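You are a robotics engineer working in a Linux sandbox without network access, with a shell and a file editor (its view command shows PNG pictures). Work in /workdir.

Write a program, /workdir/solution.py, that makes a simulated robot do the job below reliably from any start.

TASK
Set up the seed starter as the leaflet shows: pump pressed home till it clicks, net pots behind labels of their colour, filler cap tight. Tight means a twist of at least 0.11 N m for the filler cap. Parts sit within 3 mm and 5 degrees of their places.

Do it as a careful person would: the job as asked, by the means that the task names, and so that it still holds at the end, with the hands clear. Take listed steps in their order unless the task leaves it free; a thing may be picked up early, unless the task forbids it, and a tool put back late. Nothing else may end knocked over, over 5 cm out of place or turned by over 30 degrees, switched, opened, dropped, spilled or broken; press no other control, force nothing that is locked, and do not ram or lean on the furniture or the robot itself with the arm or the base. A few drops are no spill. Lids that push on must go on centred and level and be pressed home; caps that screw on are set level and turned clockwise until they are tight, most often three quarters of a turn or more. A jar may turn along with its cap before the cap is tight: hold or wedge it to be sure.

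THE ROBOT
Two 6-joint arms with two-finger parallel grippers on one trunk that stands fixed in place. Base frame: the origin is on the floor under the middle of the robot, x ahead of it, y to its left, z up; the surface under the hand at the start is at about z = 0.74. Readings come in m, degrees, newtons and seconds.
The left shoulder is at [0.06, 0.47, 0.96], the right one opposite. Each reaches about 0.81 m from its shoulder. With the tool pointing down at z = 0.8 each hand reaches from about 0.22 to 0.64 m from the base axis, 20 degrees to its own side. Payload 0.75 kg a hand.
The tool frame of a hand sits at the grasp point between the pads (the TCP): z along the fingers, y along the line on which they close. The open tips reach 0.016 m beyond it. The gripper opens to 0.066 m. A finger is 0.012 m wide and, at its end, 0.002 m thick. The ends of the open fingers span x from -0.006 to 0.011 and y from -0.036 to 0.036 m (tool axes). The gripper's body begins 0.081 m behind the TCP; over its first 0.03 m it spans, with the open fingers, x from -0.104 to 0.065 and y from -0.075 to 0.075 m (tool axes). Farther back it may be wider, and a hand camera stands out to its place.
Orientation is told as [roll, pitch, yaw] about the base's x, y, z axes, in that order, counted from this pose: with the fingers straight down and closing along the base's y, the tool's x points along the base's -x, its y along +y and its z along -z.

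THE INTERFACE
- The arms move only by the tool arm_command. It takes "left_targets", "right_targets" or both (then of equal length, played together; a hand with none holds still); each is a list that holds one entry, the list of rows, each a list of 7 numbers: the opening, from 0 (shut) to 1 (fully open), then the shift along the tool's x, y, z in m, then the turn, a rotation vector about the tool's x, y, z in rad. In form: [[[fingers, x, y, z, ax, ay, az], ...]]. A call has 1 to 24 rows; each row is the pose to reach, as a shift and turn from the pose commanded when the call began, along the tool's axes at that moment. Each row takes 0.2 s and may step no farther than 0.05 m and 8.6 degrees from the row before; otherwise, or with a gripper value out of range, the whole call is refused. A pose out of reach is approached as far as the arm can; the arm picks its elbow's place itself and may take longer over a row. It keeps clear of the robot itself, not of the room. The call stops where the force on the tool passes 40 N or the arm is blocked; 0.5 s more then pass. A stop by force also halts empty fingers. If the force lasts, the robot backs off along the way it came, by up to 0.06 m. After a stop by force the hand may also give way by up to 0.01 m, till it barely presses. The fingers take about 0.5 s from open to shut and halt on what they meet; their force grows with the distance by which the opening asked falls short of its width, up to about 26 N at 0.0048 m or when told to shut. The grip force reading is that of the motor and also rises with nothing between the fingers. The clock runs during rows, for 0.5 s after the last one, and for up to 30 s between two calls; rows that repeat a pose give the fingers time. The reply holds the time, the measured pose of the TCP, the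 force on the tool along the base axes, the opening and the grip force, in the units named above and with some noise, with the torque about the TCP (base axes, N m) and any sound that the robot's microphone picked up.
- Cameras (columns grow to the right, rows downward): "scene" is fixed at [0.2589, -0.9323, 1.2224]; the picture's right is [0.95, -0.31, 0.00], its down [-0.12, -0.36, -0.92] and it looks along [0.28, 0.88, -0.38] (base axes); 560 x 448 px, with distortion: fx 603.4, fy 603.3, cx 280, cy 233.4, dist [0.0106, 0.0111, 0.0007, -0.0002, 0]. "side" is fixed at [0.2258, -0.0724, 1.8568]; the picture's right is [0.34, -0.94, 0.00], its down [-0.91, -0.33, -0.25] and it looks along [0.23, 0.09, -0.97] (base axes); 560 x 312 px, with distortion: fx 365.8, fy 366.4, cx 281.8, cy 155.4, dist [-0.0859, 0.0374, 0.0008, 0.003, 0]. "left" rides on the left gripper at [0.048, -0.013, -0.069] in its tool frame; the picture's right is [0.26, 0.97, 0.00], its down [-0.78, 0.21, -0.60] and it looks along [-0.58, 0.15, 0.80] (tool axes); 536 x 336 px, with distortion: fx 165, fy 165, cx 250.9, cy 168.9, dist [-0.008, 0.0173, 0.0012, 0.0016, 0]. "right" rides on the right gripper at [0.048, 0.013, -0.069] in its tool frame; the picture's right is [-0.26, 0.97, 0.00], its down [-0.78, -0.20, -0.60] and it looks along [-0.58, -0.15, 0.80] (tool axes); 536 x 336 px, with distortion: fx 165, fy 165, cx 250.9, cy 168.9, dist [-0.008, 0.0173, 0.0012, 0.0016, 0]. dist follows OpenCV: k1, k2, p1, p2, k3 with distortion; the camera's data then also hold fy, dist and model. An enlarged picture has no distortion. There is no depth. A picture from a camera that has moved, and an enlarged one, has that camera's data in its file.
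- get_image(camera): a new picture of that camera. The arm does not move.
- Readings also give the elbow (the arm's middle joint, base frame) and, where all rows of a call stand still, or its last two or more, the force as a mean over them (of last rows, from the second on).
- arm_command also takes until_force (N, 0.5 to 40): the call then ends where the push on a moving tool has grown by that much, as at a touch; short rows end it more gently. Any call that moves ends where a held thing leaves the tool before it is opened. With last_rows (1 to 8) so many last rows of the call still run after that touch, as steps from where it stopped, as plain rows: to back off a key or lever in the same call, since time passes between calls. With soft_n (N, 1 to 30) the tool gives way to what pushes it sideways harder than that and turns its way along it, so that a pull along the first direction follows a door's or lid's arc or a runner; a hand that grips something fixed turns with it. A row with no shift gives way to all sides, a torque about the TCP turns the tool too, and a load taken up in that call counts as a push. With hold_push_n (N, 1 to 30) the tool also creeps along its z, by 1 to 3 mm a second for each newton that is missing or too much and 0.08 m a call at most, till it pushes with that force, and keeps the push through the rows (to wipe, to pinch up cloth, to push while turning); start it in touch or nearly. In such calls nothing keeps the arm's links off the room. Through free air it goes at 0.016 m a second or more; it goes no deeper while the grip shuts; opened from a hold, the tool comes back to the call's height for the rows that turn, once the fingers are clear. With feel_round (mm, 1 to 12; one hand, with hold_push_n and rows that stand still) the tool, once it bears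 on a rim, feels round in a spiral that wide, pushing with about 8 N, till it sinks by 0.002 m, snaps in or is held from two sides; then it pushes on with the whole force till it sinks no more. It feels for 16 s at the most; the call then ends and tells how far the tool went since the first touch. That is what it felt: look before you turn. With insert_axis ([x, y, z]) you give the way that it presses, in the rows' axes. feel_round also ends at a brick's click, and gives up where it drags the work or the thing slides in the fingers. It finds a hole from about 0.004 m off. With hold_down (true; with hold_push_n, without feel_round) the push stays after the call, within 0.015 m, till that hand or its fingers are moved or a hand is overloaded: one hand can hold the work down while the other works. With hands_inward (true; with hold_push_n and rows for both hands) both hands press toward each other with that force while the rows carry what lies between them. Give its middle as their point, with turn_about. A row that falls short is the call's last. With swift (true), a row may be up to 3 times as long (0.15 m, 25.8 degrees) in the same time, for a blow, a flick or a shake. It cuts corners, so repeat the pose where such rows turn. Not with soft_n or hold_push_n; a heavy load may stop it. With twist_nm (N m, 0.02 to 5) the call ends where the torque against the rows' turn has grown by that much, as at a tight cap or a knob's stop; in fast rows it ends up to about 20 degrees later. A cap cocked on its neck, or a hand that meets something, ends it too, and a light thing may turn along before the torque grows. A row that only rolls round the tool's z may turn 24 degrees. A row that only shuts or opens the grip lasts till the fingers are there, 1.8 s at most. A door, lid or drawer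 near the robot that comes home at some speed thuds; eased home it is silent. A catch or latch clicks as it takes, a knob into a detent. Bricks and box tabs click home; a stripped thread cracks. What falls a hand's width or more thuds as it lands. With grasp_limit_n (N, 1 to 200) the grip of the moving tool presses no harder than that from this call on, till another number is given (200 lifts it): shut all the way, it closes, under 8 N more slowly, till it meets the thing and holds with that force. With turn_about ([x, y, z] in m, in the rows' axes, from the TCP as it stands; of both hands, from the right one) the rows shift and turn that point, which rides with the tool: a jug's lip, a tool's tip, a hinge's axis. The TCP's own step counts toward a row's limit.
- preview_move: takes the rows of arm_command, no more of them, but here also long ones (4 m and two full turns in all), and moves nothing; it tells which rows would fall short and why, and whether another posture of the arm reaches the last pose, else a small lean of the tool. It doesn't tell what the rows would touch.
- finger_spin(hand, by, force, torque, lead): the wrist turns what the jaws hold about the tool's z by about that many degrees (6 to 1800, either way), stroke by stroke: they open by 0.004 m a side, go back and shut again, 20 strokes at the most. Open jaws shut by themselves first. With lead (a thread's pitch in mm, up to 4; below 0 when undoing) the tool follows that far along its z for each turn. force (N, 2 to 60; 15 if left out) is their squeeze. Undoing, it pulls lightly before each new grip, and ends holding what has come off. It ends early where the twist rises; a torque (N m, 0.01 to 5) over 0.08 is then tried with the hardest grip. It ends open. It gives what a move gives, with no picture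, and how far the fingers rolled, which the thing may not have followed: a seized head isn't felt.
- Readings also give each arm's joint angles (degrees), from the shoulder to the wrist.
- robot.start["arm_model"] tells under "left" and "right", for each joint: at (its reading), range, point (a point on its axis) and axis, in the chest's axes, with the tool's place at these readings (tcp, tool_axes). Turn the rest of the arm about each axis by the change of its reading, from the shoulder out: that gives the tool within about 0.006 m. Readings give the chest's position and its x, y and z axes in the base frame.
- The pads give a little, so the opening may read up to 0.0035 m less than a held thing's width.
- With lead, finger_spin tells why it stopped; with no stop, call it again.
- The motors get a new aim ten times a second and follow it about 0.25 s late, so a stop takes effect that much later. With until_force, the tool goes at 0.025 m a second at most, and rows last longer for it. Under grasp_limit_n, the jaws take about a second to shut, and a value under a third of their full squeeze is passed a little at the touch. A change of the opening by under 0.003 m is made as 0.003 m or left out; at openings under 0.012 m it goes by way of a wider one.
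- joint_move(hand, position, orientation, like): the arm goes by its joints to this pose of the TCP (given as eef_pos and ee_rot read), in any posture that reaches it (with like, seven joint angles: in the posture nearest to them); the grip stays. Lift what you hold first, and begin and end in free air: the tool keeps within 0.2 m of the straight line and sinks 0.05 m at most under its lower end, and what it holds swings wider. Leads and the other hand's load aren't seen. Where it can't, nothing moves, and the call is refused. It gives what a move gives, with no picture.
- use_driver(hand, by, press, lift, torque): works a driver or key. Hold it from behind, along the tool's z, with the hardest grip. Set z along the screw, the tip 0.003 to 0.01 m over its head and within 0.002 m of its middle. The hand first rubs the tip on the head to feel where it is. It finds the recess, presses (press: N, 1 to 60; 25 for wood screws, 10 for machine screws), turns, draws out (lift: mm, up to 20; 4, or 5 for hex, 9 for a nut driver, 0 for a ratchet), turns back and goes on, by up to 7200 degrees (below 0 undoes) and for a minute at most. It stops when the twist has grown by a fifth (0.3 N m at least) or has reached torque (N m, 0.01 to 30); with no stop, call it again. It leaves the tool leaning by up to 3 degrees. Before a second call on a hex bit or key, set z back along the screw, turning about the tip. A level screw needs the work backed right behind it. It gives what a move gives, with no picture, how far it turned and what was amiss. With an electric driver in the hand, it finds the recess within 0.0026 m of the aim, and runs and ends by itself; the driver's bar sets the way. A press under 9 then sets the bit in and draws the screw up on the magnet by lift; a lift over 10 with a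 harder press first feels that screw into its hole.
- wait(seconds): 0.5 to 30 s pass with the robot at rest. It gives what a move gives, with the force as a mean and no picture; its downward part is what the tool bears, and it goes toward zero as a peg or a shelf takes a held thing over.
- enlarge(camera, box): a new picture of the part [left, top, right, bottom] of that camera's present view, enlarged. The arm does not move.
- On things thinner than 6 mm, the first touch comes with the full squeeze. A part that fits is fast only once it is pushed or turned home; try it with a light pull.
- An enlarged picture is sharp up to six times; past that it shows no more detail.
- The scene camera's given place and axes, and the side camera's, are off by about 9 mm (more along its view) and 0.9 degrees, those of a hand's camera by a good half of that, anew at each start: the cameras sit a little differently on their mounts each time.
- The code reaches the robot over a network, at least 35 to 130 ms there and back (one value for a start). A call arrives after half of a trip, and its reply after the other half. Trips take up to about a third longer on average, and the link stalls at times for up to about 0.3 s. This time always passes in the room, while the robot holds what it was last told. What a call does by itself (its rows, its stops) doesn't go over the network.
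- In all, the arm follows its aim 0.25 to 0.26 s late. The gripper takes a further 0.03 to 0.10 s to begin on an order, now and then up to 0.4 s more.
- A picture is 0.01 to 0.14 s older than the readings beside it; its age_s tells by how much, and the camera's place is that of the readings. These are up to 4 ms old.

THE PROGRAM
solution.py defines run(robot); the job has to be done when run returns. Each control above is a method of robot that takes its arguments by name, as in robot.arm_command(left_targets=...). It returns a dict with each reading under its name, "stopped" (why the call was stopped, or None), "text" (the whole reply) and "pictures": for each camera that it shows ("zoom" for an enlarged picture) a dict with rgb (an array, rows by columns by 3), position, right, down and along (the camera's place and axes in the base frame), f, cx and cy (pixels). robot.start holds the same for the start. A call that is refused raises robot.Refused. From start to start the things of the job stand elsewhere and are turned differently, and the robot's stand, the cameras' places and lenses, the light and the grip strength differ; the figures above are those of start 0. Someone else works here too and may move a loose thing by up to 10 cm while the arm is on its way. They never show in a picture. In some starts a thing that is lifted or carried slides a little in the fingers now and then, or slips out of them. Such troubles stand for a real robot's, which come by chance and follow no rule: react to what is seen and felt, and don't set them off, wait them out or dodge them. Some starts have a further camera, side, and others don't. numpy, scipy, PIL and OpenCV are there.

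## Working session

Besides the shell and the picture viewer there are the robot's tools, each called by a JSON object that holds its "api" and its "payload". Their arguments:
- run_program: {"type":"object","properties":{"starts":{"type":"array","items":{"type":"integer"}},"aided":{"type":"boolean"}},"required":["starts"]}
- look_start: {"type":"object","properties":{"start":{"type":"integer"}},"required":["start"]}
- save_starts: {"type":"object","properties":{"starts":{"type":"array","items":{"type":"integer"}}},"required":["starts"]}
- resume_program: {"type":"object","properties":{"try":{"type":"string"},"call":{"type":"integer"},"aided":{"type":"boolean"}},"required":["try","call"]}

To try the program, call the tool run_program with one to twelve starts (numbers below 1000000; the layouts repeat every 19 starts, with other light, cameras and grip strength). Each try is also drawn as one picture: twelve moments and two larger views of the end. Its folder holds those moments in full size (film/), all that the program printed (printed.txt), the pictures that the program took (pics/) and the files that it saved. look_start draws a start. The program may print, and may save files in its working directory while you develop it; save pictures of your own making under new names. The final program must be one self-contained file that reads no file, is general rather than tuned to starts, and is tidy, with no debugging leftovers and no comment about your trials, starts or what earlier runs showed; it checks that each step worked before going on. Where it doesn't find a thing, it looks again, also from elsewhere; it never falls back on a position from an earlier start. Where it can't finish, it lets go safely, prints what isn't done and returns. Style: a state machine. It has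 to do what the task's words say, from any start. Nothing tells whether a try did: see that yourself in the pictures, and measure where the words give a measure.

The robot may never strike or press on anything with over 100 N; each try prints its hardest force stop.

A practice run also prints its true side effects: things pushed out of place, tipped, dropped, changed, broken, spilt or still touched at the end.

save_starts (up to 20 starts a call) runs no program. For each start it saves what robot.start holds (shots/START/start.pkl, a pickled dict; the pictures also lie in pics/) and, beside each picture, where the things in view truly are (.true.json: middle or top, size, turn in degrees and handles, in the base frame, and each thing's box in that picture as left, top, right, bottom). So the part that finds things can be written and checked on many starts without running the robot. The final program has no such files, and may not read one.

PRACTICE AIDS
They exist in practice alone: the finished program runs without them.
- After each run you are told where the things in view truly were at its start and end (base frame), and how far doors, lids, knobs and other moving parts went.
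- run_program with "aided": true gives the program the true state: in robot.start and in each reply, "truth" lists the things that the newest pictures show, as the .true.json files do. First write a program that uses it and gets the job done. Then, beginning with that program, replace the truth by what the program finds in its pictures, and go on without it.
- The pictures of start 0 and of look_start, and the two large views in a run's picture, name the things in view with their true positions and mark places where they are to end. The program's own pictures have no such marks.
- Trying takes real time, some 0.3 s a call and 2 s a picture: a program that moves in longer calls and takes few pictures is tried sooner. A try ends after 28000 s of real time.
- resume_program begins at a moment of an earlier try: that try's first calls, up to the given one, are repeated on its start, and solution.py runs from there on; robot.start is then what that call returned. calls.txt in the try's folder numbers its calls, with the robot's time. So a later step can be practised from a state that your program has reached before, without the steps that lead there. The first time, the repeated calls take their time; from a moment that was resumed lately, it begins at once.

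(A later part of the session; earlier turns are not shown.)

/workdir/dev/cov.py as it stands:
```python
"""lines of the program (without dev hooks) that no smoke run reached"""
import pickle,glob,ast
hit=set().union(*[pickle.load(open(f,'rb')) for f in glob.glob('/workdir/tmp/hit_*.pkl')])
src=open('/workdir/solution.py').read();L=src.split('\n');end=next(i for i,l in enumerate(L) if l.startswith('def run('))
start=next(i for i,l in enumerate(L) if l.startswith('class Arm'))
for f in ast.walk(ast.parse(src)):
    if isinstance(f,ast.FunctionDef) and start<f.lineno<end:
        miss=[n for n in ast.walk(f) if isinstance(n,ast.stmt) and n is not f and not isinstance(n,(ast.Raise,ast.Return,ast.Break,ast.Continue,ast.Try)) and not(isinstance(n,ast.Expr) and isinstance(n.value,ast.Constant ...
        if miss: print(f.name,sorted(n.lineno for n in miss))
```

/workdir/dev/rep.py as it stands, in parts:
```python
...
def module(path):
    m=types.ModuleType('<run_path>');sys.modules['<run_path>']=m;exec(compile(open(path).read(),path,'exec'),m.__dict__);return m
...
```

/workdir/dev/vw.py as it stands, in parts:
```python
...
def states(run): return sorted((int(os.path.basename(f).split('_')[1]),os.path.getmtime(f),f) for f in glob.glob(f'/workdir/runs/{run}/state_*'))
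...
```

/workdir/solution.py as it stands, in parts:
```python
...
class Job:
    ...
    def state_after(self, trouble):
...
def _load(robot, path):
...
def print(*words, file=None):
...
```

```bash
cd /workdir; cat src/ma_looking.py; cat src/mb_handling.py
```

```text
# ------------------------------------------------------------------------------- looking

REST_POSTURE = np.array([0, -25, 105, 0, 85, 0]) * DEG
CORNERS = np.array([(1, 1), (-1, -1), (1, -1), (-1, 1)])
SURVEY_POINTS = [(0.28, 0.36), (0.41, 0.36), (0.54, 0.36), (0.67, 0.36), (0.67, 0.1), (0.54, 0.1), (0.41, 0.1), (0.28, 0.1)]


def give_way(world, arm):
    """Takes the other arm to its rest, so that this one has the table to itself."""
    for other in world.arms:
        if other is not arm and np.abs(other.joints - REST_POSTURE).max() > 10 * DEG:
            world.travel(other, REST_POSTURE)


def nearest_arm(world, point):
    return min(world.arms, key=lambda arm: length(arm.shoulder[:3, 3] - point) + bool(arm.held))


def look_at(world, arm, point, distances, field, earlier=(), toward=UP, weight=1.0):
    """A picture of a point, from about a given direction and unlike earlier ones; None if there is no way."""
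    give_way(world, arm)
    joints, ways = viewpoints(arm, point, distances)
    cost = strain(joints) + weight * np.arccos(np.clip(ways @ toward, -1, 1))
    unlike = [length(joints - view.joints) for view in earlier if view.arm is arm]
    cost += -2 * np.minimum(np.min(unlike, 0), 1.5) if unlike else 0.3 * journey(arm, joints)
    return snap(arm, point, field) if visit(world, arm, joints, cost) else None


def survey(world, toward=UP):
    """Overlapping pictures of the whole table."""
    views = []
    for arm in world.arms:
        give_way(world, arm)
        for x, y in SURVEY_POINTS:
            point = np.array([x, np.copysign(y, arm.shoulder[Y, 3]), TABLE_TOP])
            joints, ways = viewpoints(arm, point, [0.33, 0.38])
            cost = (strain(joints) + 4 * np.arccos(np.clip(ways @ toward, -1, 1)) + 0.5 * journey(arm, joints)
                    + 4 * arm.camera(joints)[:, X, X] ** 2)
            if visit(world, arm, joints, cost):
                views.append(snap(arm, point, 0.3))
    return views


def sight(world, view, thing, covariance, radius=0.0, pose=None):
    """The best fit of a part within a radius of where it is expected."""
    tracer = Tracer(view, thing.kind.mesh, world.others(thing))
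    expected = inverse(view.pose) @ (thing.pose if pose is None else pose)
    starts = [expected] + [tracer.search(expected, radius * part) for part in (0.4, 1.0) if radius]
    return max((tracer.fit(start, expected, covariance) for start in starts), key=lambda sighting: sighting.merit)


def best_of_lookalikes(world, view, thing, sighting):
    """A sighting, or that of a pose which looks much the same if it fits clearly better."""
    poses = [sighting.pose @ change for change in thing.kind.lookalikes]
    rivals = [sight(world, view, thing, spread(pose, apply(pose, thing.kind.mesh.centre), 4 * MM, 2 * MM, 3 * DEG, 3 * DEG),
                    5 * MM, pose) for pose in poses if not world.phantom(thing.kind, pose)]
    return max([sighting, *rivals], key=lambda each: each.merit + 11 * (each is sighting))


def sight_resting(world, view, thing):
    """The best fit of a loose part near where it is believed to be; one that lies may have tipped to another rest."""
    kind, heading = thing.kind, np.arctan2(thing.pose[Y, Z], thing.pose[X, Z])
    lies = thing.points[:, Z].min() < MAT_TOP + 4 * MM and lean_of(thing.pose) > 45 * DEG
    tipped = [world.settled(kind, planar(*thing.centre[:2], MAT_TOP, heading) @ rest) for rest in kind.rests
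              if lies and 6 * DEG < abs(lean_of(rest) - lean_of(thing.pose)) < 25 * DEG]
    sightings = [sight(world, view, thing, resting_spread(world, kind, pose), 10 * MM, pose)
                 for pose in [thing.pose, *tipped]]
    return best_of_lookalikes(world, view, thing, max(sightings, key=lambda sighting: sighting.merit))


def sight_in_all(world, views, thing, pose, covariance, radius, margin=0.0):
    """A part's pose from several pictures in turn; None unless most of them show it."""
    shown = 0
    for view in views:
        drift = spread(pose, apply(pose, thing.kind.mesh.centre), 0.5 * MM, 0.5 * MM, 0.2 * DEG, 0.2 * DEG)
        sighting = sight(world, view, thing, covariance + drift, 2 * MM if shown else radius, pose)
        if credible(sighting, thing.kind) and sighting.match > thing.kind.least_match + margin:
            pose, shown = sighting.pose, shown + 1
            covariance = np.linalg.inv(np.linalg.inv(covariance + drift) + 0.5 * sighting.information)
    return pose if shown > len(views) / 2 else None


def close_up(arm, thing):
    return snap(arm, thing.centre, 2 * thing.kind.mesh.radius + 30 * MM)


def measure_grasp(world, arm, closely=False):
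    """Finds in pictures how the part sits in the fingers; tells whether it was seen there.

    Behind another part or before one of its own colour, a faint outline where it is expected has to do.
    """
    thing, faint = arm.held, None
    views = [close_up(arm, thing)]
    if closely and thing.kind.mesh.radius > 50 * MM:
        views.append(snap(arm, thing.pose[:3, 3] + 10 * MM * UP, 70 * MM))
    for looseness, swings in ((1.0, [0]), (3.0, [0, 15, -15, 30, -30, 50, -50, 70, -70, 90, -90])):
        play = np.array([2 * MM * looseness, 0.6 * MM, 2 * MM * looseness, 1.2 * DEG, 3 * DEG * looseness, 1.2 * DEG])
        holds = [about(Y, swing * DEG) @ arm.hold @ shift(slide * MM * UP) for swing in swings for slide in thing.kind.slides]
        spreads = [transport(hold) @ np.diag(play ** 2) @ transport(hold).T for hold in holds]
        sightings = [sight(world, views[0], thing, covariance, 5 * MM * looseness, arm.hand() @ hold)
                     for hold, covariance in zip(holds, spreads)]
        best = int(np.argmax([sighting.merit + 5 * (sighting is sightings[0]) for sighting in sightings]))
        if credible(sightings[best], thing.kind):
            pose = sight_in_all(world, views, thing, sightings[best].pose, spreads[best], 0) if views[1:] else None
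            thing.pose = sightings[best].pose if pose is None else pose
            arm.grasp = replace(arm.grasp, pose=inverse(thing.pose) @ arm.hand())
            return True
        faint = faint or sightings[0]
    moved = length(apply(faint.pose, thing.kind.mesh.centre) - thing.centre)
    return faint.match > 0.6 * thing.kind.least_match and moved < 3 * MM


def look_around(world, point, count, field, farther=0.0):
    """Pictures of a point from several sides."""
    views, distances = [], np.array([0.9 * field + 0.06, 1.1 * field + 0.08]) + farther
    for _ in range(count):
        view = look_at(world, nearest_arm(world, point), point, distances, field, views, weight=3.0)
        views += [view] if view else []
    return views


def look_over(world, tank):
    """Pictures of the tank from its four corners, slanted so as to see under the hood."""
    point, ways = tank.centre + 50 * MM * UP, unit(np.c_[CORNERS * 0.6, np.ones(4)]) @ tank.pose[:3, :3].T
    views = [look_at(world, nearest_arm(world, point + way), point, [0.26, 0.32], 0.22, toward=way, weight=4.0)
             for way in ways[np.argsort(ways[:, Y])]]
    return [view for view in views if view]


def hunt(world, kind, tank):
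    """Looks closely on and around the tank for a part that the surveys have not shown."""
    bearers = [tank, *tank.riders]
    views = look_around(world, tank.centre, 4, 0.22)
    chart = Chart(world, views, bearers)
    found = chart.find(kind, 1, 0.12, chart.guesses_on(kind, bearers), 13 * MM)
    for aside in CORNERS * [0.12, 0.08]:
        if not found:
            views += look_around(world, apply(tank.pose, np.r_[aside, 0]), 2, 0.26)
            chart = Chart(world, views)
            found = chart.find(kind, 1, 0.08, chart.guesses(kind, 14, kind.rests + kind.props))
    return found[0] if found else None


def label_hues(world, view, tank):
    """For each label along the tank's x axis, how its colour differs from that of the wall above and below it."""
    def chroma(place, heights):
        points = apply(tank.pose, grid(place * HOLE_PITCH + np.arange(-18, 19, 3), [-64.5], heights) * MM)
        hidden = [thing.kind.mesh.hides(apply(inverse(thing.pose), view.pose[:3, 3]), apply(inverse(thing.pose), points))
                  for thing in world.things]
        pixels = view.pixels(apply(inverse(view.pose), points))[None]
        weights = sample(view.clear, pixels)[0] * ~np.any(hidden, 0)
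        return weights @ sample(view.chroma(), pixels)[0] / (weights.sum() + 5)

    return np.array([chroma(place, np.arange(20, 43, 2)) - chroma(place, [6, 9, 53, 56]) for place in (-1, 0, 1)])


def label_order(hues):
    """The order of the pots' colours that suits the labels' hues clearly better than any other, or None."""
    scores = {order: np.sum(hues * unit(np.array([COLOURS[colour][:2] for colour in order])))
              for order in permutations(POT_COLOURS)}
    best, second = sorted(scores, key=scores.get, reverse=True)[:2]
    return best if scores[best] > scores[second] + 0.15 else None
# ------------------------------------------------------------------------------ handling

CREEP = 2.5 * MM
SLIDE_FORCE = 5.0
# Readings of the wrist, in N m; they include about 0.06 of its own friction.
TWIST_FELT, TWIST_TIGHT = 0.13, 0.29


def backed(hand, distance):
    return hand @ shift(-UP * distance)


def move_freely(arm, hand, step=0.012):
    if arm.go(hand, step):
        raise Trouble(f"the {arm.side} hand was stopped: {arm.reply['stopped']}")


def hover(world, arm, hand, opening):
    """Brings the open hand to where it begins its approach to a pose."""
    give_way(world, arm)
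    arm.opening = opening
    world.travel(arm, arm.solve(backed(hand, STANDOFF)))


def close_on(arm, hand, grip, squeeze):
    """Approaches a pose along the fingers and shuts them there."""
    move_freely(arm, backed(hand, 0.55 * STANDOFF))
    arm.settle(backed(hand, 0.55 * STANDOFF), 1.5 * MM)
    move_freely(arm, hand, 2 * CREEP)
    if length(arm.hand()[:3, 3] - hand[:3, 3]) > 6 * MM:
        raise Trouble("the fingers met something on their way to a grip")
    arm.settle(hand, 1.2 * MM, tries=2)
    shut_on(arm, grip, squeeze)


def shut_on(arm, grip, squeeze):
    arm.grip(0, squeeze)
    for _ in range(4):
        if arm.width > grip.width + 2 * MM:
            arm.pause()
    if not -6 * MM < arm.width - grip.width < 4 * MM:
        raise Trouble(f"the fingers shut to {arm.width / MM:.0f} mm instead of {grip.width / MM:.0f}")


def let_go(arm, opening):
    """Opens the fingers and draws them back."""
    arm.held = None
    arm.grip(opening)
    move_freely(arm, backed(arm.hand(), 0.3 * STANDOFF), 2 * CREEP)
    move_freely(arm, backed(arm.hand(), 0.7 * STANDOFF))


def withdraw(world, arm):
    """Gets a hand clear after a failed step: upward with what it holds, or backward with open fingers."""
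    if arm.held and abs(arm.width - arm.grasp.width) > 8 * MM:
        world.things.remove(arm.held)
        arm.held = None
    if not arm.held and arm.opening == 0:
        arm.relax()
        arm.grip(arm.width + 6 * MM)
    for _ in range(4):
        if world.room(arm, arm.joints, ignore=[other for other in world.arms]) > 25 * MM:
            return
        ways = [raised(arm.hand(), 20 * MM), backed(arm.hand(), 20 * MM)]
        ways = [way for way in ways[::1 if arm.held else -1] if np.isfinite(strain(arm.solve(way)))]
        if not ways or arm.go(ways[0], 2 * CREEP):
            return


def slide(arm, hands):
    """Drags what the hand holds along a row of poses, leaning into the friction, and closes in on the last."""
    ways = unit(np.diff(hands[:, :3, 3], axis=0) * [1, 1, 0])
    if arm.follow(arm.solve(hands[1:]), np.c_[SLIDE_FORCE * ways, 0 * ways]):
        raise Trouble(f"the tank does not slide: {arm.reply['stopped']}")
    lead = np.zeros(6)
    for _ in range(3):
        miss = arm.solve(hands[-1]) - arm.joints
        if length(hands[-1, :2, 3] - arm.hand()[:2, 3]) < 6 * MM and np.abs(miss).max() < 3 * DEG:
            return
        lead = np.clip(lead + 0.7 * miss, -5 * DEG, 5 * DEG)
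        push = SLIDE_FORCE * unit((hands[-1, :3, 3] - arm.hand()[:3, 3]) * [1, 1, 0])
        if arm.follow(np.linspace(arm.joints, arm.joints + miss + lead, 5)[1:], np.r_[push, 0, 0, 0]):
            return


class Fitter:
    """Moves the part in a hand about its seat; heights and offsets are counted from there."""

    def __init__(self, world, arm, seat):
        self.world, self.arm, self.seat = world, arm, seat

    def hand(self, height, offset=(0.0, 0.0), tilt=np.eye(4)):
        return self.seat @ shift([*offset, height]) @ tilt @ self.arm.grasp.pose

    @property
    def place(self):
        """Where the part's foot is."""
        return (inverse(self.seat) @ self.arm.hand() @ self.arm.hold)[:3, 3]

    def poise(self, height, offset=(0.0, 0.0), tilt=np.eye(4), within=0.7 * MM):
        move_freely(self.arm, self.hand(height, offset, tilt), 3 * CREEP)
        self.arm.settle(self.hand(height, offset, tilt), within, self.arm.hold[:3, 3])

    def push(self, down, sideways=(0.0, 0.0)):
        """The wrench at the fingertips for a force at the part's foot."""
        force = self.seat[:3, :3] @ [*sideways, -down]
        return np.r_[force, np.cross(self.arm.hand()[:3, :3] @ self.arm.hold[:3, 3], force)]

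    def lower(self, height, offset=(0.0, 0.0), tilt=np.eye(4), force=0.0, sideways=(0.0, 0.0), step=CREEP):
        """Lowers the part toward a height, pushing as told, and tells at what height it stays."""
        self.arm.go(self.hand(height, offset, tilt), step, push=self.push(force, sideways), rest=1)
        return self.place[Z]

    def enter_straight(self, mouth, offset=(0.0, 0.0)):
        """Tells whether the part goes into its seat when it is lowered with an offset."""
        self.poise(mouth + 4 * MM, offset)
        return self.lower(mouth - 7 * MM, offset) < mouth - 3 * MM

    def feel_rim(self, mouth):
        """The height at which the part bears on the rim of its seat."""
        self.poise(mouth + 4 * MM, (4 * MM, 4 * MM), within=1.5 * MM)
        rim = self.lower(mouth - 6 * MM, (4 * MM, 4 * MM))
        self.rise(6 * MM)
        return max(rim, mouth - 4 * MM)

    def rise(self, height):
        move_freely(self.arm, raised(self.arm.hand(), height), CREEP)

    def enter_by_corner(self, mouth, half, dip, sway, corner, over):
        """Dips one corner of a square end into its seat, slides it against both walls and rights the part.

        An end that goes aside by more than `sway` has missed the walls. `over` tells that the part
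        has the hole and goes over its seat.
        """
        pivot, slope = np.r_[corner * half, 0], corner * dip / (2 * half)
        tilts = shift(pivot) @ rigid(np.outer([1, 0.5, 0], [0, 0, 0, -slope[Y], slope[X], 0])) @ shift(-pivot)
        clear = corner * (2 * MM if over else -2 * MM)
        if not np.isfinite(strain(self.arm.solve(self.hand(mouth + 4 * MM, clear, tilts[0])))):
            return False
        self.poise(mouth + 4 * MM, clear, tilts[0])
        corner_height = self.lower(mouth - dip - MM, clear, tilts[0], force=1.0) - dip
        for tilt in tilts:
            self.lower(min(corner_height, mouth - dip + MM) - 2 * MM, -clear * (2.0 if over else 0.5), tilt, 1.5,
                       -np.sign(clear) * (1.0 if over else 1.5), step=MM)
            if length(self.place[:2]) > sway:
                self.rise(8 * MM)
                return False
        return self.lower(max(mouth - 9 * MM, -MM), force=2.0) < mouth - 4.5 * MM


OFFSETS = np.array([(0, 0), (1, 0), (-0.5, 0.87), (-0.5, -0.87), (0.5, 0.87), (-1, 0), (0.5, -0.87)])
# These have so much play in their seats that they have to be centred before they are let go.
ROOMY = (CONE, DOME)
# These have to be pressed or screwed home, and then stay.
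LOCKING = (PUMP, CAP)
# Half the sides of the end that enters, how far one corner of it dips first, and how far its seat may sway.
SQUARE_ENDS = {DECK: (94.5, 23.5, 4.5, 7), POST: (11, 7, 2.2, 6), HOOD: (8, 5, 1.9, 14)}


def set_down(fitter):
    fitter.poise(8 * MM, within=2 * MM)
    fitter.lower(-0.5 * MM)
    fitter.arm.relax()


def insert(fitter, slot, gap):
    """Finds the way into the seat, and lowers the part until it rests there or is within a gap of it."""
    if slot.kind in SQUARE_ENDS:
        *half, dip, sway = np.array(SQUARE_ENDS[slot.kind]) * MM
        # The camera sees the post end on, and so tells the height of its foot poorly.
        mouth = fitter.feel_rim(slot.mouth) if slot.kind is POST else slot.mouth
        entered = any(fitter.enter_by_corner(mouth, np.array(half), dip, sway, corner, slot.kind is HOOD)
                      for corner in CORNERS)
    else:
        entered = any(fitter.enter_straight(slot.mouth, offset) for offset in OFFSETS * 1.8 * MM)
    if not entered:
        raise Misfit(f"the {slot.kind.name} does not go in")
    if slot.kind in ROOMY:
        fitter.lower(gap + 2 * MM, step=1.6 * CREEP)
        fitter.arm.settle(fitter.hand(gap + MM), 0.6 * MM, fitter.arm.hold[:3, 3], 6)
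    elif slot.kind is not CAP:
        fitter.lower(gap - 0.5 * MM, step=1.6 * CREEP)
    if slot.kind in SQUARE_ENDS and not gap:
        for force in (12.0, 22.0, 32.0):
            fitter.lower(-MM, force=force)
    if fitter.place[Z] > gap + 9 * MM or length(fitter.place[:2]) > 8 * MM:
        raise Misfit(f"the {slot.kind.name} does not go home")


def press_home(fitter):
    """Presses harder and harder until the catch is heard."""
    for force in range(4, 45, 4):
        if fitter.arm.heard("snap"):
            fitter.lower(-MM, force=force)
            return
        fitter.lower(-MM, force=force)
    raise Misfit("the pump did not click")


def free_stroke(fitter, height, opening):
    """The longest clockwise sweep about the seat, in steps of 2 degrees, that the wrist and its surroundings allow."""
    turns = about(Z, -np.arange(-360, 361, 2) * DEG)
    joints = fitter.arm.solve(fitter.hand(height, tilt=turns))
    fine = (strain(joints) < 6) & (fitter.world.room(fitter.arm, joints, opening) > 2.5 * MM)
    fine[1:] &= np.abs(np.diff(joints, axis=0)).max(1) < 15 * DEG
    runs = np.split(np.arange(len(fine)), np.flatnonzero(~fine))
    return turns[max((run[fine[run]] for run in runs), key=len)[:100]]


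def screw_on(fitter):
    """Turns the cap that sits on the neck, stroke by stroke, until it resists well beyond the twist that is asked for."""
    arm, turned, twists = fitter.arm, 0, [0.0]
    opening, height = arm.grasp.width + 5 * MM, fitter.place[Z]
    arm.grasp = replace(CAP.grips[0])
    while turned < 1200:
        height = np.clip(height, MM, 5 * MM)
        turns = free_stroke(fitter, height, opening)
        if len(turns) < 15:
            raise Trouble("there is no room to turn the cap")
        arm.relax()
        arm.grip(opening)
        arm.follow(joint_path(arm, [arm.joints, arm.solve(fitter.hand(height, tilt=turns[0]))])[1:])
        arm.settle(fitter.hand(height, tilt=turns[0]))
        shut_on(arm, arm.grasp, CAP.squeeze)
        index = 0
        while index < len(turns) - 1:
            stride = min(4 if twists[-1] < TWIST_FELT else 1, len(turns) - 1 - index)
            index, turned = index + stride, turned + 2 * stride
            arm.go(fitter.hand(fitter.place[Z], tilt=turns[index]), push=fitter.push(3.0), rest=1)
            twists.append(arm.twist)
            if min(twists[-2:]) > TWIST_TIGHT or np.mean(twists[-12:]) > 0.8 * TWIST_TIGHT:
                return
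        height = fitter.place[Z]
    raise Misfit("the cap does not get tight")
```

```bash
cd /workdir/dev; sleep 45; cat ../tmp/sa.txt; pgrep -f smoke.py; ./L smoke.py c 027_start153 027_start168 2>&1 | tail -30
```

```text
11134
11136
153 380 pick purple net pot was recover now plan
153 981 next_part lamp hood was inspect now finish
153 981 inspect lamp hood was finish now end
027_start153 159 states 92s
168 882 next_part lamp hood was inspect now finish
168 882 inspect lamp hood was finish now end
027_start168 154 states 82s
```

```bash
cd /workdir/dev; cat ../tmp/sa.txt; cat ../src/dev_run.py; python3 cov.py
```

```text
162 1177 next_part lamp hood was inspect now finish
162 1177 inspect lamp hood was finish now end
027_start162 181 states 127s
import io as _io, traceback as _tb, glob as _glob, json as _json
_NAMES = {'seed starter tank': TANK, 'grow deck': DECK, 'green net pot': POTS['green'], 'purple net pot': POTS['purple'],
          'orange net pot': POTS['orange'], 'peat cone': CONE, 'sprouting dome': DOME, 'lamp post': POST,
          'lamp hood': HOOD, 'water pump': PUMP, 'filler cap': CAP}


def _shared(robot):
    table = {"robot": robot, **{"kind " + name: kind for name, kind in _NAMES.items()}}
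    table.update({name: value for name, value in globals().items()
                  if isinstance(value, Obstacle) or isinstance(value, type) and value.__module__ == Job.__module__})
    return table


def _dump(job, robot, path):
    ids = {id(value): name for name, value in _shared(robot).items()}
    for view in job.views:
        view.fields = {}
        for name in ("image", "colours", "clear"):
            view.__dict__.pop(name, None)

    class P(_pickle.Pickler):
        def persistent_id(self, value):
            return ids.get(id(value))
    with open(path, "wb") as file:
        P(file).dump((job, robot.count))


def _load(robot, path):
    table = _shared(robot)

    class U(_pickle.Unpickler):
        def persistent_load(self, name):
            return table[name]
    job, robot.count = U(open(path, "rb")).load()
    for arm in job.arms:
        arm.__dict__.setdefault("sounds", "")
    job.world.__dict__.setdefault("misses", [])
    job.__dict__.setdefault("tank_searches", 0)
    job.__dict__.setdefault("inspection_due", False)
    return job


def _say(*words):
    with open("trace.txt", "a") as file:
        print(*words, file=file)


_measure = measure_grasp


def print(*words, file=None):
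    import builtins
    if file is not None:
        return builtins.print(*words, file=file)
    _say("  TROUBLE", *words)
    if "Trouble" not in _tb.format_exc(limit=0) and "NoneType: None" not in _tb.format_exc(limit=0):
        _say(_tb.format_exc(limit=-3))


def measure_grasp(world, arm, *more):
    before = arm.grasp.pose
    seen = _measure(world, arm, *more)
    change = motion_of(inverse(arm.grasp.pose) @ before)
    _say("     grasp", seen, (change[:3] / MM).round(1), (change[3:] / DEG).round(1), "w", round(arm.width / MM, 1))
    return seen


_sight = sight


def sight(world, view, thing, covariance, radius=0.0, pose=None):
    found = _sight(world, view, thing, covariance, radius, pose)
    start = thing.pose if pose is None else pose
    _say("     sight #%d" % view.arm.robot.count, thing.kind.name, "m%.2f s%.2f t%.2f" % (found.match, found.share, tint(found, thing.kind)),
         ((apply(found.pose, thing.kind.mesh.centre) - apply(start, thing.kind.mesh.centre)) / MM).round(1),
         (pose_change(start, found.pose)[3:] / DEG).round(1))
    if hasattr(view.arm.robot, "sights"):
        view.arm.robot.sights.append((view.arm.robot.count, thing.kind, found))
    return found


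_lower = Fitter.lower


def _logged_lower(self, height, *more, **named):
    left = _lower(self, height, *more, **named)
    _say("     lower to %.1f" % (height / MM), named.get("force", ""), "->", (self.place / MM).round(1), self.arm.reply[self.arm.side + "_contact_force"], self.arm.reply["stopped"] or "", self.arm.reply.get("heard", ""))
    if 0 and self.arm.held and self.arm.held.kind is HOOD and _json.load(open("/workdir/tmp/dev.json")).get("only"):
        snap(self.arm, self.arm.held.pose[:3, 3], 0.1)
        t = {t["name"]: t for t in self.arm.robot.truth}
        if "lamp post" in t and "lamp hood" in t:
            _say("         ", [(t[n]["centre"], t[n]["yaw"], t[n]["tilt"], t[n]["foot_top_z"]) for n in ("lamp post", "lamp hood")])
    return left


Fitter.lower = _logged_lower


_CONFIG = _json.load(open("/workdir/tmp/dev.json"))


def _truth_line(job, robot):
    things = {t["name"]: t for t in robot.truth or []}
    if "seed starter tank" in things:
        robot.true_tank = things["seed starter tank"]
    tank = getattr(robot, "true_tank", None)
    mine = [t for t in robot.truth or [] if job.part and _NAMES.get(t["name"]) is job.part.kind]
    if tank and mine:
        frame = inverse(planar(*tank["centre"], tank["yaw"] * DEG) @ shift([0, 0, -0.043]))
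        t = min(mine, key=lambda t: length(np.array(t["centre"]) - job.part.centre))
        _say("     TRUE", t["name"], (apply(frame, np.array(t["centre"])) / MM).round(1), "yaw", round(wrap((t["yaw"] - tank["yaw"]) * DEG) / DEG),
             "tilt", t["tilt"], "| believed", (apply(inverse(job.tank.pose), job.part.centre) / MM).round(1))


def _drive(job, robot, config, save=True):
    np.set_printoptions(suppress=True, linewidth=200)
    while job.state != "done":
        if save:
            _dump(job, robot, "state_%d_%s.pkl" % (robot.count, job.state))
        move = job.move
        _say("#%d t%.0f" % (robot.count, max(arm.reply["time"] for arm in job.arms)), job.state,
             job.part.kind.name if job.part else "",
             "%s lean %d w%.0f cost %.1f" % (move.arm.side, 180 - lean_of(move.pose @ move.grip.pose) / DEG, move.grip.width / MM, move.cost)
             if move and job.state in ("pick", "carry") else "")
        here = job.state + (" " + job.part.kind.name if job.part else "")
        if any(here.startswith(stop) for stop in config.get("stop", [])):
            return
        robot.note, state = here, job.state
        if state == "next_part" and config.get("only"):
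            job.slots = [slot for slot in job.slots if any(word in slot.kind.name for word in config["only"])]
        job.step()
        if state == "check":
            _truth_line(job, robot)


def run(robot):
    cv2.setNumThreads(1)
    config = _CONFIG
    robot = Logged(robot)
    try:
        if robot.start["time"] > 0.3:
            job = _load(robot, config["resume"])
            robot.first = robot.count
            _say("resumed", config["resume"], robot.start["time"], max(arm.reply["time"] for arm in job.arms))
        else:
            job = Job(robot)
        if "experiment" in globals():
            experiment(job, robot)
        else:
            _drive(job, robot, config)
    except Exception:
        _say(_tb.format_exc(limit=-1) if "Trouble" in _tb.format_exc(limit=0) else _tb.format_exc(limit=-3))
    finally:
        import resource
        _say("RSS", resource.getrusage(resource.RUSAGE_SELF).ru_maxrss // 1024, "cpu", round(_time.process_time()))
        robot.save(first=getattr(robot, "__dict__").get("first", 0))
camera_pose [726, 727, 728]
hunt [1786, 1787, 1788, 1789, 1790, 1791, 1792, 1793, 1794]
__init__ [574, 575, 576, 577, 578, 579, 580, 581, 582, 583, 584, 585]
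__init__ [790, 791, 792, 793, 794]
ground [805, 806, 807, 808]
__init__ [1183]
guesses_on [1351, 1352, 1353, 1354, 1355, 1357, 1358]
__init__ [2064, 2065, 2066, 2067, 2068, 2069, 2070, 2071, 2072]
step [2080, 2081, 2082, 2084, 2086, 2087]
state_after [2090, 2091, 2092, 2093, 2095]
find_parts [2181, 2186]
found_at_seat [2216, 2217, 2218, 2219, 2220, 2221]
clear_way [2255]
next_part [2303]
pick [2348, 2354]
search [2481, 2482, 2483, 2484, 2486]
inspect [2492, 2493, 2494, 2495, 2496, 2497, 2498, 2499, 2500, 2501, 2502]
seen_amiss [2508, 2509, 2510]
clear_hands [2521, 2522, 2523, 2524, 2525]
put_aside [2530, 2531, 2532, 2534, 2535, 2536]
```

```bash
cd /workdir/dev; cat > w19.py <<'E'
import rep,vw,sys,os,cv2,traceback,time
cv2.setNumThreads(1)
class Any(rep.Replay):
    def __getattr__(s,name):
        if name not in('arm_command','enlarge','wait','joint_move'): raise AttributeError(name)
        def call(**k):
            C=s.L['calls']
            if name=='enlarge':
                c=[j for j in range(len(C)) if C[j][0]=='enlarge' and C[j][1]['camera']==k['camera']]
                i=c[-1-(s.made%3)];s.made+=1
            else: i=max(j for j in range(min(s.count,len(C))) if C[j][0]!='enlarge')
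            r=dict(C[i][2]);r['pictures']={c:{**p,'rgb':cv2.imdecode(p['rgb'],1)} for c,p in r['pictures'].items()};return r
        return call
S=rep.module('/workdir/solution.py');S._say=lambda *w:None
run='027_start168';st=vw.states(run)
f=[f for c,_,f in st if f.endswith('inspect.pkl')][0]
r=Any(run);job=S._load(r,f);r.made=0;r.sights=[]
for k in range(8):
    t=time.time()
    try: nxt=getattr(job,job.state)()
    except S.Trouble as e: nxt=job.state_after(e);print('T',e)
    print(job.state,'->',nxt,'%.1fs'%(time.time()-t),r.made);job.state=nxt
    if nxt in('done','survey_table'):break
# put_aside
f=[f for c,_,f in st if f.endswith('carry.pkl')][3]
r=Any(run);job=S._load(r,f);r.made=0;r.sights=[]
job.state='finish'
for k in range(8):
    try: nxt=getattr(job,job.state)()
    except S.Trouble as e: nxt=job.state_after(e);print('T',e)
    print(job.state,'->',nxt,r.made,[a.held for a in job.arms]);job.state=nxt
    if nxt in('done','survey_table'):break
E
./L w19.py 2>&1 | tail -30
```

```text
T no longer in place: lamp post
inspect -> recover 2.3s 4
recover -> survey_table 0.0s 4
finish -> clear_hands 0 [Thing(solids=[array([0.  , 0.  , 0.01, 0.01, 0.01, 0.01, 0.01]), array([0.  , 0.  , 0.03, 0.01, 0.01, 0.01, 0.01])], pose=array([[ 1.  ,  0.03, -0.01,  0.44],
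       [-0.03,  1.  ,  0.  ,  0.24],
       [ 0.01, -0.  ,  1.  ,  0.77],
       [ 0.  ,  0.  ,  0.  ,  1.  ]])), None]
clear_hands -> done 0 [None, None]
```

```bash
cd /workdir
df -h /workdir | tail -1; du -sh runs; cat tmp/dev.json
```

```text
/dev/vda        252G   12G   70G  15% /
9.8G	runs
{"resume": "", "stop": [], "only": []}
```

{"api": "run_program", "payload": {"starts": [173,174,179,180,182,183,184,188], "aided": true}}

```text
start 173: the program ran to its end; ended at 2630 s after 1815 calls; force stops 0; side effects: none; picture: runs/028_start173/film.png
truly, at the start (base frame, m): seed starter tank middle [0.577, 0.01, 0.791], turned -90.0 degrees; grow deck middle [0.362, 0.023, 0.754], turned -35.0 degrees; green net pot middle [0.51, 0.265, 0.77], turned -90.0 degrees; peat cone middle [0.57, 0.169, 0.772], turned -163.0 degrees; sprouting dome middle [0.304, -0.219, 0.759], turned 50.0 degrees; purple net pot middle [0.51, 0.34, 0.77], turned -90.0 degrees; peat cone middle [0.448, 0.412, 0.764], turned 157.0 degrees; sprouting dome middle [0.47, -0.233, 0.767], turned -173.0 degrees; orange net pot middle [0.51, 0.19, 0.77], turned -90.0 degrees; peat cone middle [0.563, 0.334, 0.772], turned 1.0 degrees; sprouting dome middle [0.344, -0.297, 0.759], turned 79.0 degrees; lamp post middle [0.525, -0.17, 0.819], turned -90.0 degrees; lamp hood middle [0.615, -0.337, 0.759], turned 170.0 degrees; water pump middle [0.435, 0.185, 0.771], turned -90.0 degrees; filler cap middle [0.44, 0.282, 0.756], turned 173.0 degrees; green potting mat middle [0.545, 0.01, 0.751], turned -90.0 degrees
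truly, at the end (base frame, m): seed starter tank middle [0.307, -0.006, 0.783], turned -90.0 degrees; grow deck middle [0.284, -0.006, 0.804], turned -90.0 degrees; green net pot middle [0.284, 0.059, 0.803], turned -8.0 degrees; peat cone middle [0.285, 0.058, 0.808], turned 80.0 degrees; sprouting dome middle [0.284, 0.059, 0.832], turned -85.0 degrees; purple net pot middle [0.284, -0.005, 0.803], turned 161.0 degrees; peat cone middle [0.284, -0.07, 0.808], turned -163.0 degrees; sprouting dome middle [0.284, -0.006, 0.832], turned -175.0 degrees; orange net pot middle [0.284, -0.069, 0.803], turned -166.0 degrees; peat cone middle [0.284, -0.006, 0.808], turned 31.0 degrees; sprouting dome middle [0.285, -0.069, 0.832], turned -12.0 degrees; lamp post middle [0.348, -0.006, 0.873], turned -90.0 degrees; lamp hood middle [0.305, -0.006, 0.929], turned -90.0 degrees; water pump middle [0.285, -0.038, 0.771], turned -88.0 degrees; filler cap middle [0.345, 0.082, 0.81], turned -37.0 degrees

start 174: the program ran to its end; ended at 2016 s after 1408 calls; force stops 0; side effects: none; picture: runs/028_start174/film.png
truly, at the start (base frame, m): seed starter tank middle [0.609, -0.052, 0.791], turned -84.0 degrees; grow deck middle [0.35, 0.007, 0.754], turned -151.0 degrees; green net pot middle [0.51, 0.215, 0.77], turned -90.0 degrees; peat cone middle [0.647, 0.139, 0.772], turned -17.0 degrees; sprouting dome middle [0.294, -0.137, 0.759], turned 100.0 degrees; purple net pot middle [0.51, 0.29, 0.77], turned -90.0 degrees; peat cone middle [0.44, 0.378, 0.752], turned 0.0 degrees; sprouting dome middle [0.438, -0.176, 0.767], turned -138.0 degrees; orange net pot middle [0.51, 0.14, 0.77], turned -90.0 degrees; peat cone middle [0.65,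 0.217, 0.772], turned -36.0 degrees; sprouting dome middle [0.412, -0.393, 0.767], turned -96.0 degrees; lamp post middle [0.525, -0.22, 0.819], turned -90.0 degrees; lamp hood middle [0.631, -0.406, 0.759], turned -100.0 degrees; water pump middle [0.418, 0.141, 0.763], turned -5.0 degrees; filler cap middle [0.435, 0.225, 0.756], turned -90.0 degrees; green potting mat middle [0.545, -0.04, 0.751], turned -90.0 degrees
truly, at the end (base frame, m): seed starter tank middle [0.309, -0.006, 0.783], turned -92.0 degrees; grow deck middle [0.287, -0.006, 0.804], turned 88.0 degrees; green net pot middle [0.288, 0.058, 0.803], turned -139.0 degrees; peat cone middle [0.288, -0.005, 0.808], turned -114.0 degrees; sprouting dome middle [0.287, -0.006, 0.832], turned 37.0 degrees; purple net pot middle [0.287, -0.006, 0.803], turned -179.0 degrees; peat cone middle [0.289, 0.059, 0.808], turned 122.0 degrees; sprouting dome middle [0.288, 0.058, 0.832], turned 72.0 degrees; orange net pot middle [0.285, -0.069, 0.803], turned -125.0 degrees; peat cone middle [0.284, -0.07, 0.808], turned -112.0 degrees; sprouting dome middle [0.285, -0.069, 0.832], turned 7.0 degrees; lamp post middle [0.351, -0.007, 0.873], turned -92.0 degrees; lamp hood middle [0.307, -0.006, 0.929], turned -92.0 degrees; water pump middle [0.286, -0.037, 0.771], turned 50.0 degrees; filler cap middle [0.35, 0.081, 0.81], turned 62.0 degrees

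start 179: the program ran to its end; ended at 2313 s after 1497 calls; force stops 0; side effects: none; picture: runs/028_start179/film.png
truly, at the start (base frame, m): seed starter tank middle [0.583, -0.059, 0.791], turned 91.0 degrees; grow deck middle [0.378, 0.004, 0.755], turned -49.0 degrees; green net pot middle [0.498, 0.229, 0.77], turned 122.0 degrees; peat cone middle [0.635, 0.166, 0.772], turned -164.0 degrees; sprouting dome middle [0.459, -0.415, 0.767], turned -58.0 degrees; purple net pot middle [0.51, 0.29, 0.77], turned -90.0 degrees; peat cone middle [0.612, 0.285, 0.772], turned 101.0 degrees; sprouting dome middle [0.34, -0.142, 0.759], turned 180.0 degrees; orange net pot middle [0.522, 0.134, 0.77], turned 144.0 degrees; peat cone middle [0.564, 0.273, 0.772], turned -23.0 degrees; sprouting dome middle [0.332, -0.387, 0.759], turned -6.0 degrees; lamp post middle [0.525, -0.22, 0.819], turned -90.0 degrees; lamp hood middle [0.647, -0.389, 0.759], turned -51.0 degrees; water pump middle [0.435, 0.135, 0.771], turned -90.0 degrees; filler cap middle [0.435, 0.225, 0.756], turned -90.0 degrees; green potting mat middle [0.545, -0.04, 0.751], turned -90.0 degrees
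truly, at the end (base frame, m): seed starter tank middle [0.312, 0.001, 0.783], turned 90.0 degrees; grow deck middle [0.334, 0.0, 0.804], turned -90.0 degrees; green net pot middle [0.333, -0.064, 0.803], turned 170.0 degrees; peat cone middle [0.333, -0.063, 0.808], turned 145.0 degrees; sprouting dome middle [0.333, 0.064, 0.832], turned -73.0 degrees; purple net pot middle [0.333, 0.0, 0.803], turned -30.0 degrees; peat cone middle [0.333, 0.065, 0.808], turned -17.0 degrees; sprouting dome middle [0.333, -0.064, 0.832], turned -107.0 degrees; orange net pot middle [0.334, 0.065, 0.803], turned 74.0 degrees; peat cone middle [0.333, 0.0, 0.808], turned 158.0 degrees; sprouting dome middle [0.333, -0.001, 0.832], turned -79.0 degrees; lamp post middle [0.27, 0.001, 0.873], turned -90.0 degrees; lamp hood middle [0.314, 0.0, 0.929], turned 90.0 degrees; water pump middle [0.334, 0.033, 0.771], turned -103.0 degrees; filler cap middle [0.273, -0.087, 0.81], turned -127.0 degrees

start 180: the program ran to its end; ended at 2703 s after 1783 calls; force stops 0; side effects: none; picture: runs/028_start180/film.png
truly, at the start (base frame, m): seed starter tank middle [0.577, -0.04, 0.791], turned -90.0 degrees; grow deck middle [0.423, -0.012, 0.756], turned -94.0 degrees; green net pot middle [0.51, 0.215, 0.77], turned -90.0 degrees; peat cone middle [0.642, 0.128, 0.772], turned 6.0 degrees; sprouting dome middle [0.278, -0.274, 0.759], turned -117.0 degrees; purple net pot middle [0.51, 0.29, 0.77], turned -90.0 degrees; peat cone middle [0.651, 0.213, 0.772], turned -103.0 degrees; sprouting dome middle [0.451, -0.186, 0.767], turned 144.0 degrees; orange net pot middle [0.497, 0.16, 0.77], turned -81.0 degrees; peat cone middle [0.578, 0.342, 0.772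], turned -60.0 degrees; sprouting dome middle [0.291, -0.356, 0.759], turned 12.0 degrees; lamp post middle [0.525, -0.22, 0.819], turned -90.0 degrees; lamp hood middle [0.587, -0.365, 0.759], turned 38.0 degrees; water pump middle [0.433, 0.148, 0.763], turned -49.0 degrees; filler cap middle [0.425, 0.234, 0.756], turned -17.0 degrees; green potting mat middle [0.545, -0.04, 0.751], turned -90.0 degrees
truly, at the end (base frame, m): seed starter tank middle [0.309, -0.001, 0.783], turned -90.0 degrees; grow deck middle [0.286, -0.001, 0.804], turned 90.0 degrees; green net pot middle [0.285, 0.063, 0.803], turned -24.0 degrees; peat cone middle [0.283, 0.064, 0.808], turned -117.0 degrees; sprouting dome middle [0.285, 0.064, 0.832], turned 138.0 degrees; purple net pot middle [0.286, -0.001, 0.803], turned 138.0 degrees; peat cone middle [0.286, -0.002, 0.808], turned 150.0 degrees; sprouting dome middle [0.287, -0.001, 0.832], turned -127.0 degrees; orange net pot middle [0.286, -0.065, 0.803], turned -159.0 degrees; peat cone middle [0.286, -0.066, 0.808], turned -139.0 degrees; sprouting dome middle [0.286, -0.065, 0.832], turned -75.0 degrees; lamp post middle [0.35, -0.001, 0.873], turned -90.0 degrees; lamp hood middle [0.306, -0.001, 0.929], turned -90.0 degrees; water pump middle [0.287, -0.033, 0.771], turned -104.0 degrees; filler cap middle [0.346, 0.087, 0.81], turned -179.0 degrees

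start 182: the program ran to its end; ended at 2880 s after 1947 calls; force stops 0; side effects: none; picture: runs/028_start182/film.png
truly, at the start (base frame, m): seed starter tank middle [0.577, -0.04, 0.791], turned -90.0 degrees; grow deck middle [0.34, -0.078, 0.753], turned 119.0 degrees; green net pot middle [0.51, 0.215, 0.77], turned -90.0 degrees; peat cone middle [0.655, 0.152, 0.772], turned 134.0 degrees; sprouting dome middle [0.464, -0.276, 0.767], turned -172.0 degrees; purple net pot middle [0.51, 0.29, 0.77], turned -90.0 degrees; peat cone middle [0.689, 0.215, 0.772], turned -97.0 degrees; sprouting dome middle [0.343, -0.234, 0.759], turned 167.0 degrees; orange net pot middle [0.51, 0.14, 0.77], turned -90.0 degrees; peat cone middle [0.644, 0.319, 0.772], turned -149.0 degrees; sprouting dome middle [0.386, -0.361, 0.765], turned 87.0 degrees; lamp post middle [0.525, -0.22, 0.819], turned -90.0 degrees; lamp hood middle [0.629, -0.312, 0.759], turned -90.0 degrees; water pump middle [0.435, 0.135, 0.771], turned -90.0 degrees; filler cap middle [0.435, 0.225, 0.756], turned -90.0 degrees; green potting mat middle [0.545, -0.04, 0.751], turned -90.0 degrees
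truly, at the end (base frame, m): seed starter tank middle [0.312, -0.002, 0.783], turned -90.0 degrees; grow deck middle [0.29, -0.002, 0.804], turned 90.0 degrees; green net pot middle [0.289, 0.062, 0.803], turned 36.0 degrees; peat cone middle [0.289, 0.061, 0.808], turned 31.0 degrees; sprouting dome middle [0.289, -0.002, 0.832], turned -93.0 degrees; purple net pot middle [0.289, -0.002, 0.803], turned 120.0 degrees; peat cone middle [0.29, -0.001, 0.808], turned 153.0 degrees; sprouting dome middle [0.288, 0.062, 0.832], turned 91.0 degrees; orange net pot middle [0.289, -0.066, 0.803], turned -124.0 degrees; peat cone middle [0.289, -0.066, 0.808], turned 173.0 degrees; sprouting dome middle [0.29, -0.067, 0.832], turned 12.0 degrees; lamp post middle [0.353, -0.002, 0.873], turned -90.0 degrees; lamp hood middle [0.31, -0.002, 0.929], turned -90.0 degrees; water pump middle [0.29, -0.034, 0.771], turned -108.0 degrees; filler cap middle [0.349, 0.086, 0.81], turned 32.0 degrees

start 183: the program ran to its end; ended at 1201 s after 838 calls; force stops 0; side effects: none; picture: runs/028_start183/film.png
truly, at the start (base frame, m): seed starter tank middle [0.577, -0.04, 0.791], turned -90.0 degrees; grow deck middle [0.336, 0.046, 0.753], turned 167.0 degrees; green net pot middle [0.51, 0.215, 0.77], turned -90.0 degrees; peat cone middle [0.568, 0.159, 0.772], turned -14.0 degrees; sprouting dome middle [0.31, -0.202, 0.759], turned -53.0 degrees; purple net pot middle [0.51, 0.29, 0.77], turned -90.0 degrees; peat cone middle [0.623, 0.223, 0.772], turned 54.0 degrees; sprouting dome middle [0.354, -0.301, 0.759], turned 39.0 degrees; orange net pot middle [0.51, 0.14, 0.77], turned -90.0 degrees; peat cone middle [0.63, 0.315, 0.772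], turned 140.0 degrees; sprouting dome middle [0.463, -0.232, 0.767], turned -120.0 degrees; lamp post middle [0.525, -0.22, 0.819], turned -90.0 degrees; lamp hood middle [0.685, -0.338, 0.759], turned -6.0 degrees; water pump middle [0.418, 0.141, 0.763], turned 6.0 degrees; filler cap middle [0.435, 0.225, 0.756], turned -90.0 degrees; green potting mat middle [0.545, -0.04, 0.751], turned -90.0 degrees
truly, at the end (base frame, m): seed starter tank middle [0.319, -0.017, 0.783], turned -92.0 degrees; grow deck middle [0.297, -0.016, 0.804], turned 88.0 degrees; green net pot middle [0.298, 0.048, 0.803], turned 26.0 degrees; peat cone middle [0.296, 0.048, 0.808], turned -111.0 degrees; sprouting dome middle [0.298, 0.048, 0.832], turned -111.0 degrees; purple net pot middle [0.296, -0.016, 0.803], turned 24.0 degrees; peat cone middle [0.295, -0.016, 0.808], turned -43.0 degrees; sprouting dome middle [0.294, -0.081, 0.832], turned 109.0 degrees; orange net pot middle [0.294, -0.08, 0.803], turned 162.0 degrees; peat cone middle [0.294, -0.081, 0.808], turned 113.0 degrees; sprouting dome middle [0.296, -0.016, 0.832], turned 45.0 degrees; lamp post middle [0.36, -0.018, 0.873], turned -92.0 degrees; lamp hood middle [0.317, -0.017, 0.929], turned -92.0 degrees; water pump middle [0.296, -0.048, 0.771], turned -4.0 degrees; filler cap middle [0.359, 0.07, 0.81], turned 64.0 degrees

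start 184: the program ran to its end; ended at 1237 s after 856 calls; force stops 0; side effects: none; picture: runs/028_start184/film.png
truly, at the start (base frame, m): seed starter tank middle [0.629, -0.063, 0.791], turned -93.0 degrees; grow deck middle [0.413, -0.022, 0.756], turned 171.0 degrees; green net pot middle [0.51, 0.215, 0.77], turned -90.0 degrees; peat cone middle [0.512, 0.057, 0.772], turned -126.0 degrees; sprouting dome middle [0.341, -0.248, 0.759], turned -97.0 degrees; purple net pot middle [0.51, 0.29, 0.77], turned -90.0 degrees; peat cone middle [0.677, 0.285, 0.772], turned -119.0 degrees; sprouting dome middle [0.468, -0.289, 0.767], turned 157.0 degrees; orange net pot middle [0.51, 0.14, 0.77], turned -90.0 degrees; peat cone middle [0.604, 0.318, 0.772], turned 68.0 degrees; sprouting dome middle [0.261, -0.306, 0.759], turned -126.0 degrees; lamp post middle [0.525, -0.22, 0.819], turned -90.0 degrees; lamp hood middle [0.621, -0.336, 0.759], turned -88.0 degrees; water pump middle [0.422, 0.137, 0.763], turned 79.0 degrees; filler cap middle [0.435, 0.225, 0.756], turned -90.0 degrees; green potting mat middle [0.545, -0.04, 0.751], turned -90.0 degrees
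truly, at the end (base frame, m): seed starter tank middle [0.303, -0.005, 0.783], turned -92.0 degrees; grow deck middle [0.281, -0.005, 0.804], turned 88.0 degrees; green net pot middle [0.283, 0.059, 0.803], turned 42.0 degrees; peat cone middle [0.284, 0.059, 0.808], turned 61.0 degrees; sprouting dome middle [0.283, 0.06, 0.832], turned 175.0 degrees; purple net pot middle [0.281, -0.005, 0.803], turned 151.0 degrees; peat cone middle [0.278, -0.07, 0.808], turned 129.0 degrees; sprouting dome middle [0.28, -0.069, 0.832], turned 154.0 degrees; orange net pot middle [0.279, -0.069, 0.803], turned -135.0 degrees; peat cone middle [0.281, -0.005, 0.808], turned 18.0 degrees; sprouting dome middle [0.281, -0.005, 0.832], turned 140.0 degrees; lamp post middle [0.344, -0.006, 0.873], turned -92.0 degrees; lamp hood middle [0.301, -0.006, 0.929], turned -92.0 degrees; water pump middle [0.28, -0.037, 0.771], turned -91.0 degrees; filler cap middle [0.343, 0.082, 0.81], turned -5.0 degrees

start 188: the program ran to its end; ended at 2333 s after 1573 calls; force stops 0; side effects: none; picture: runs/028_start188/film.png
truly, at the start (base frame, m): seed starter tank middle [0.622, -0.047, 0.791], turned 79.0 degrees; grow deck middle [0.379, -0.077, 0.755], turned -4.0 degrees; green net pot middle [0.51, 0.215, 0.77], turned -90.0 degrees; peat cone middle [0.642, 0.121, 0.772], turned -9.0 degrees; sprouting dome middle [0.437, -0.307, 0.767], turned -172.0 degrees; purple net pot middle [0.51, 0.29, 0.77], turned -90.0 degrees; peat cone middle [0.532, 0.387, 0.752], turned -3.0 degrees; sprouting dome middle [0.291, -0.22, 0.759], turned -41.0 degrees; orange net pot middle [0.51, 0.14, 0.77], turned -90.0 degrees; peat cone middle [0.613, 0.256,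 0.772], turned -89.0 degrees; sprouting dome middle [0.311, -0.382, 0.759], turned -17.0 degrees; lamp post middle [0.525, -0.22, 0.819], turned -90.0 degrees; lamp hood middle [0.646, -0.412, 0.759], turned -151.0 degrees; water pump middle [0.425, 0.139, 0.763], turned -57.0 degrees; filler cap middle [0.435, 0.225, 0.756], turned -90.0 degrees; green potting mat middle [0.545, -0.04, 0.751], turned -90.0 degrees
truly, at the end (base frame, m): seed starter tank middle [0.317, -0.013, 0.783], turned 90.0 degrees; grow deck middle [0.338, -0.012, 0.804], turned 91.0 degrees; green net pot middle [0.339, -0.076, 0.803], turned -58.0 degrees; peat cone middle [0.338, -0.075, 0.808], turned -68.0 degrees; sprouting dome middle [0.339, -0.011, 0.832], turned -168.0 degrees; purple net pot middle [0.338, -0.012, 0.803], turned -135.0 degrees; peat cone middle [0.339, 0.053, 0.808], turned 96.0 degrees; sprouting dome middle [0.339, -0.076, 0.832], turned 77.0 degrees; orange net pot middle [0.338, 0.052, 0.803], turned 99.0 degrees; peat cone middle [0.339, -0.011, 0.808], turned -138.0 degrees; sprouting dome middle [0.338, 0.053, 0.832], turned -105.0 degrees; lamp post middle [0.275, -0.013, 0.873], turned -90.0 degrees; lamp hood middle [0.319, -0.012, 0.929], turned 90.0 degrees; water pump middle [0.338, 0.019, 0.771], turned 78.0 degrees; filler cap middle [0.279, -0.101, 0.81], turned -57.0 degrees
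```

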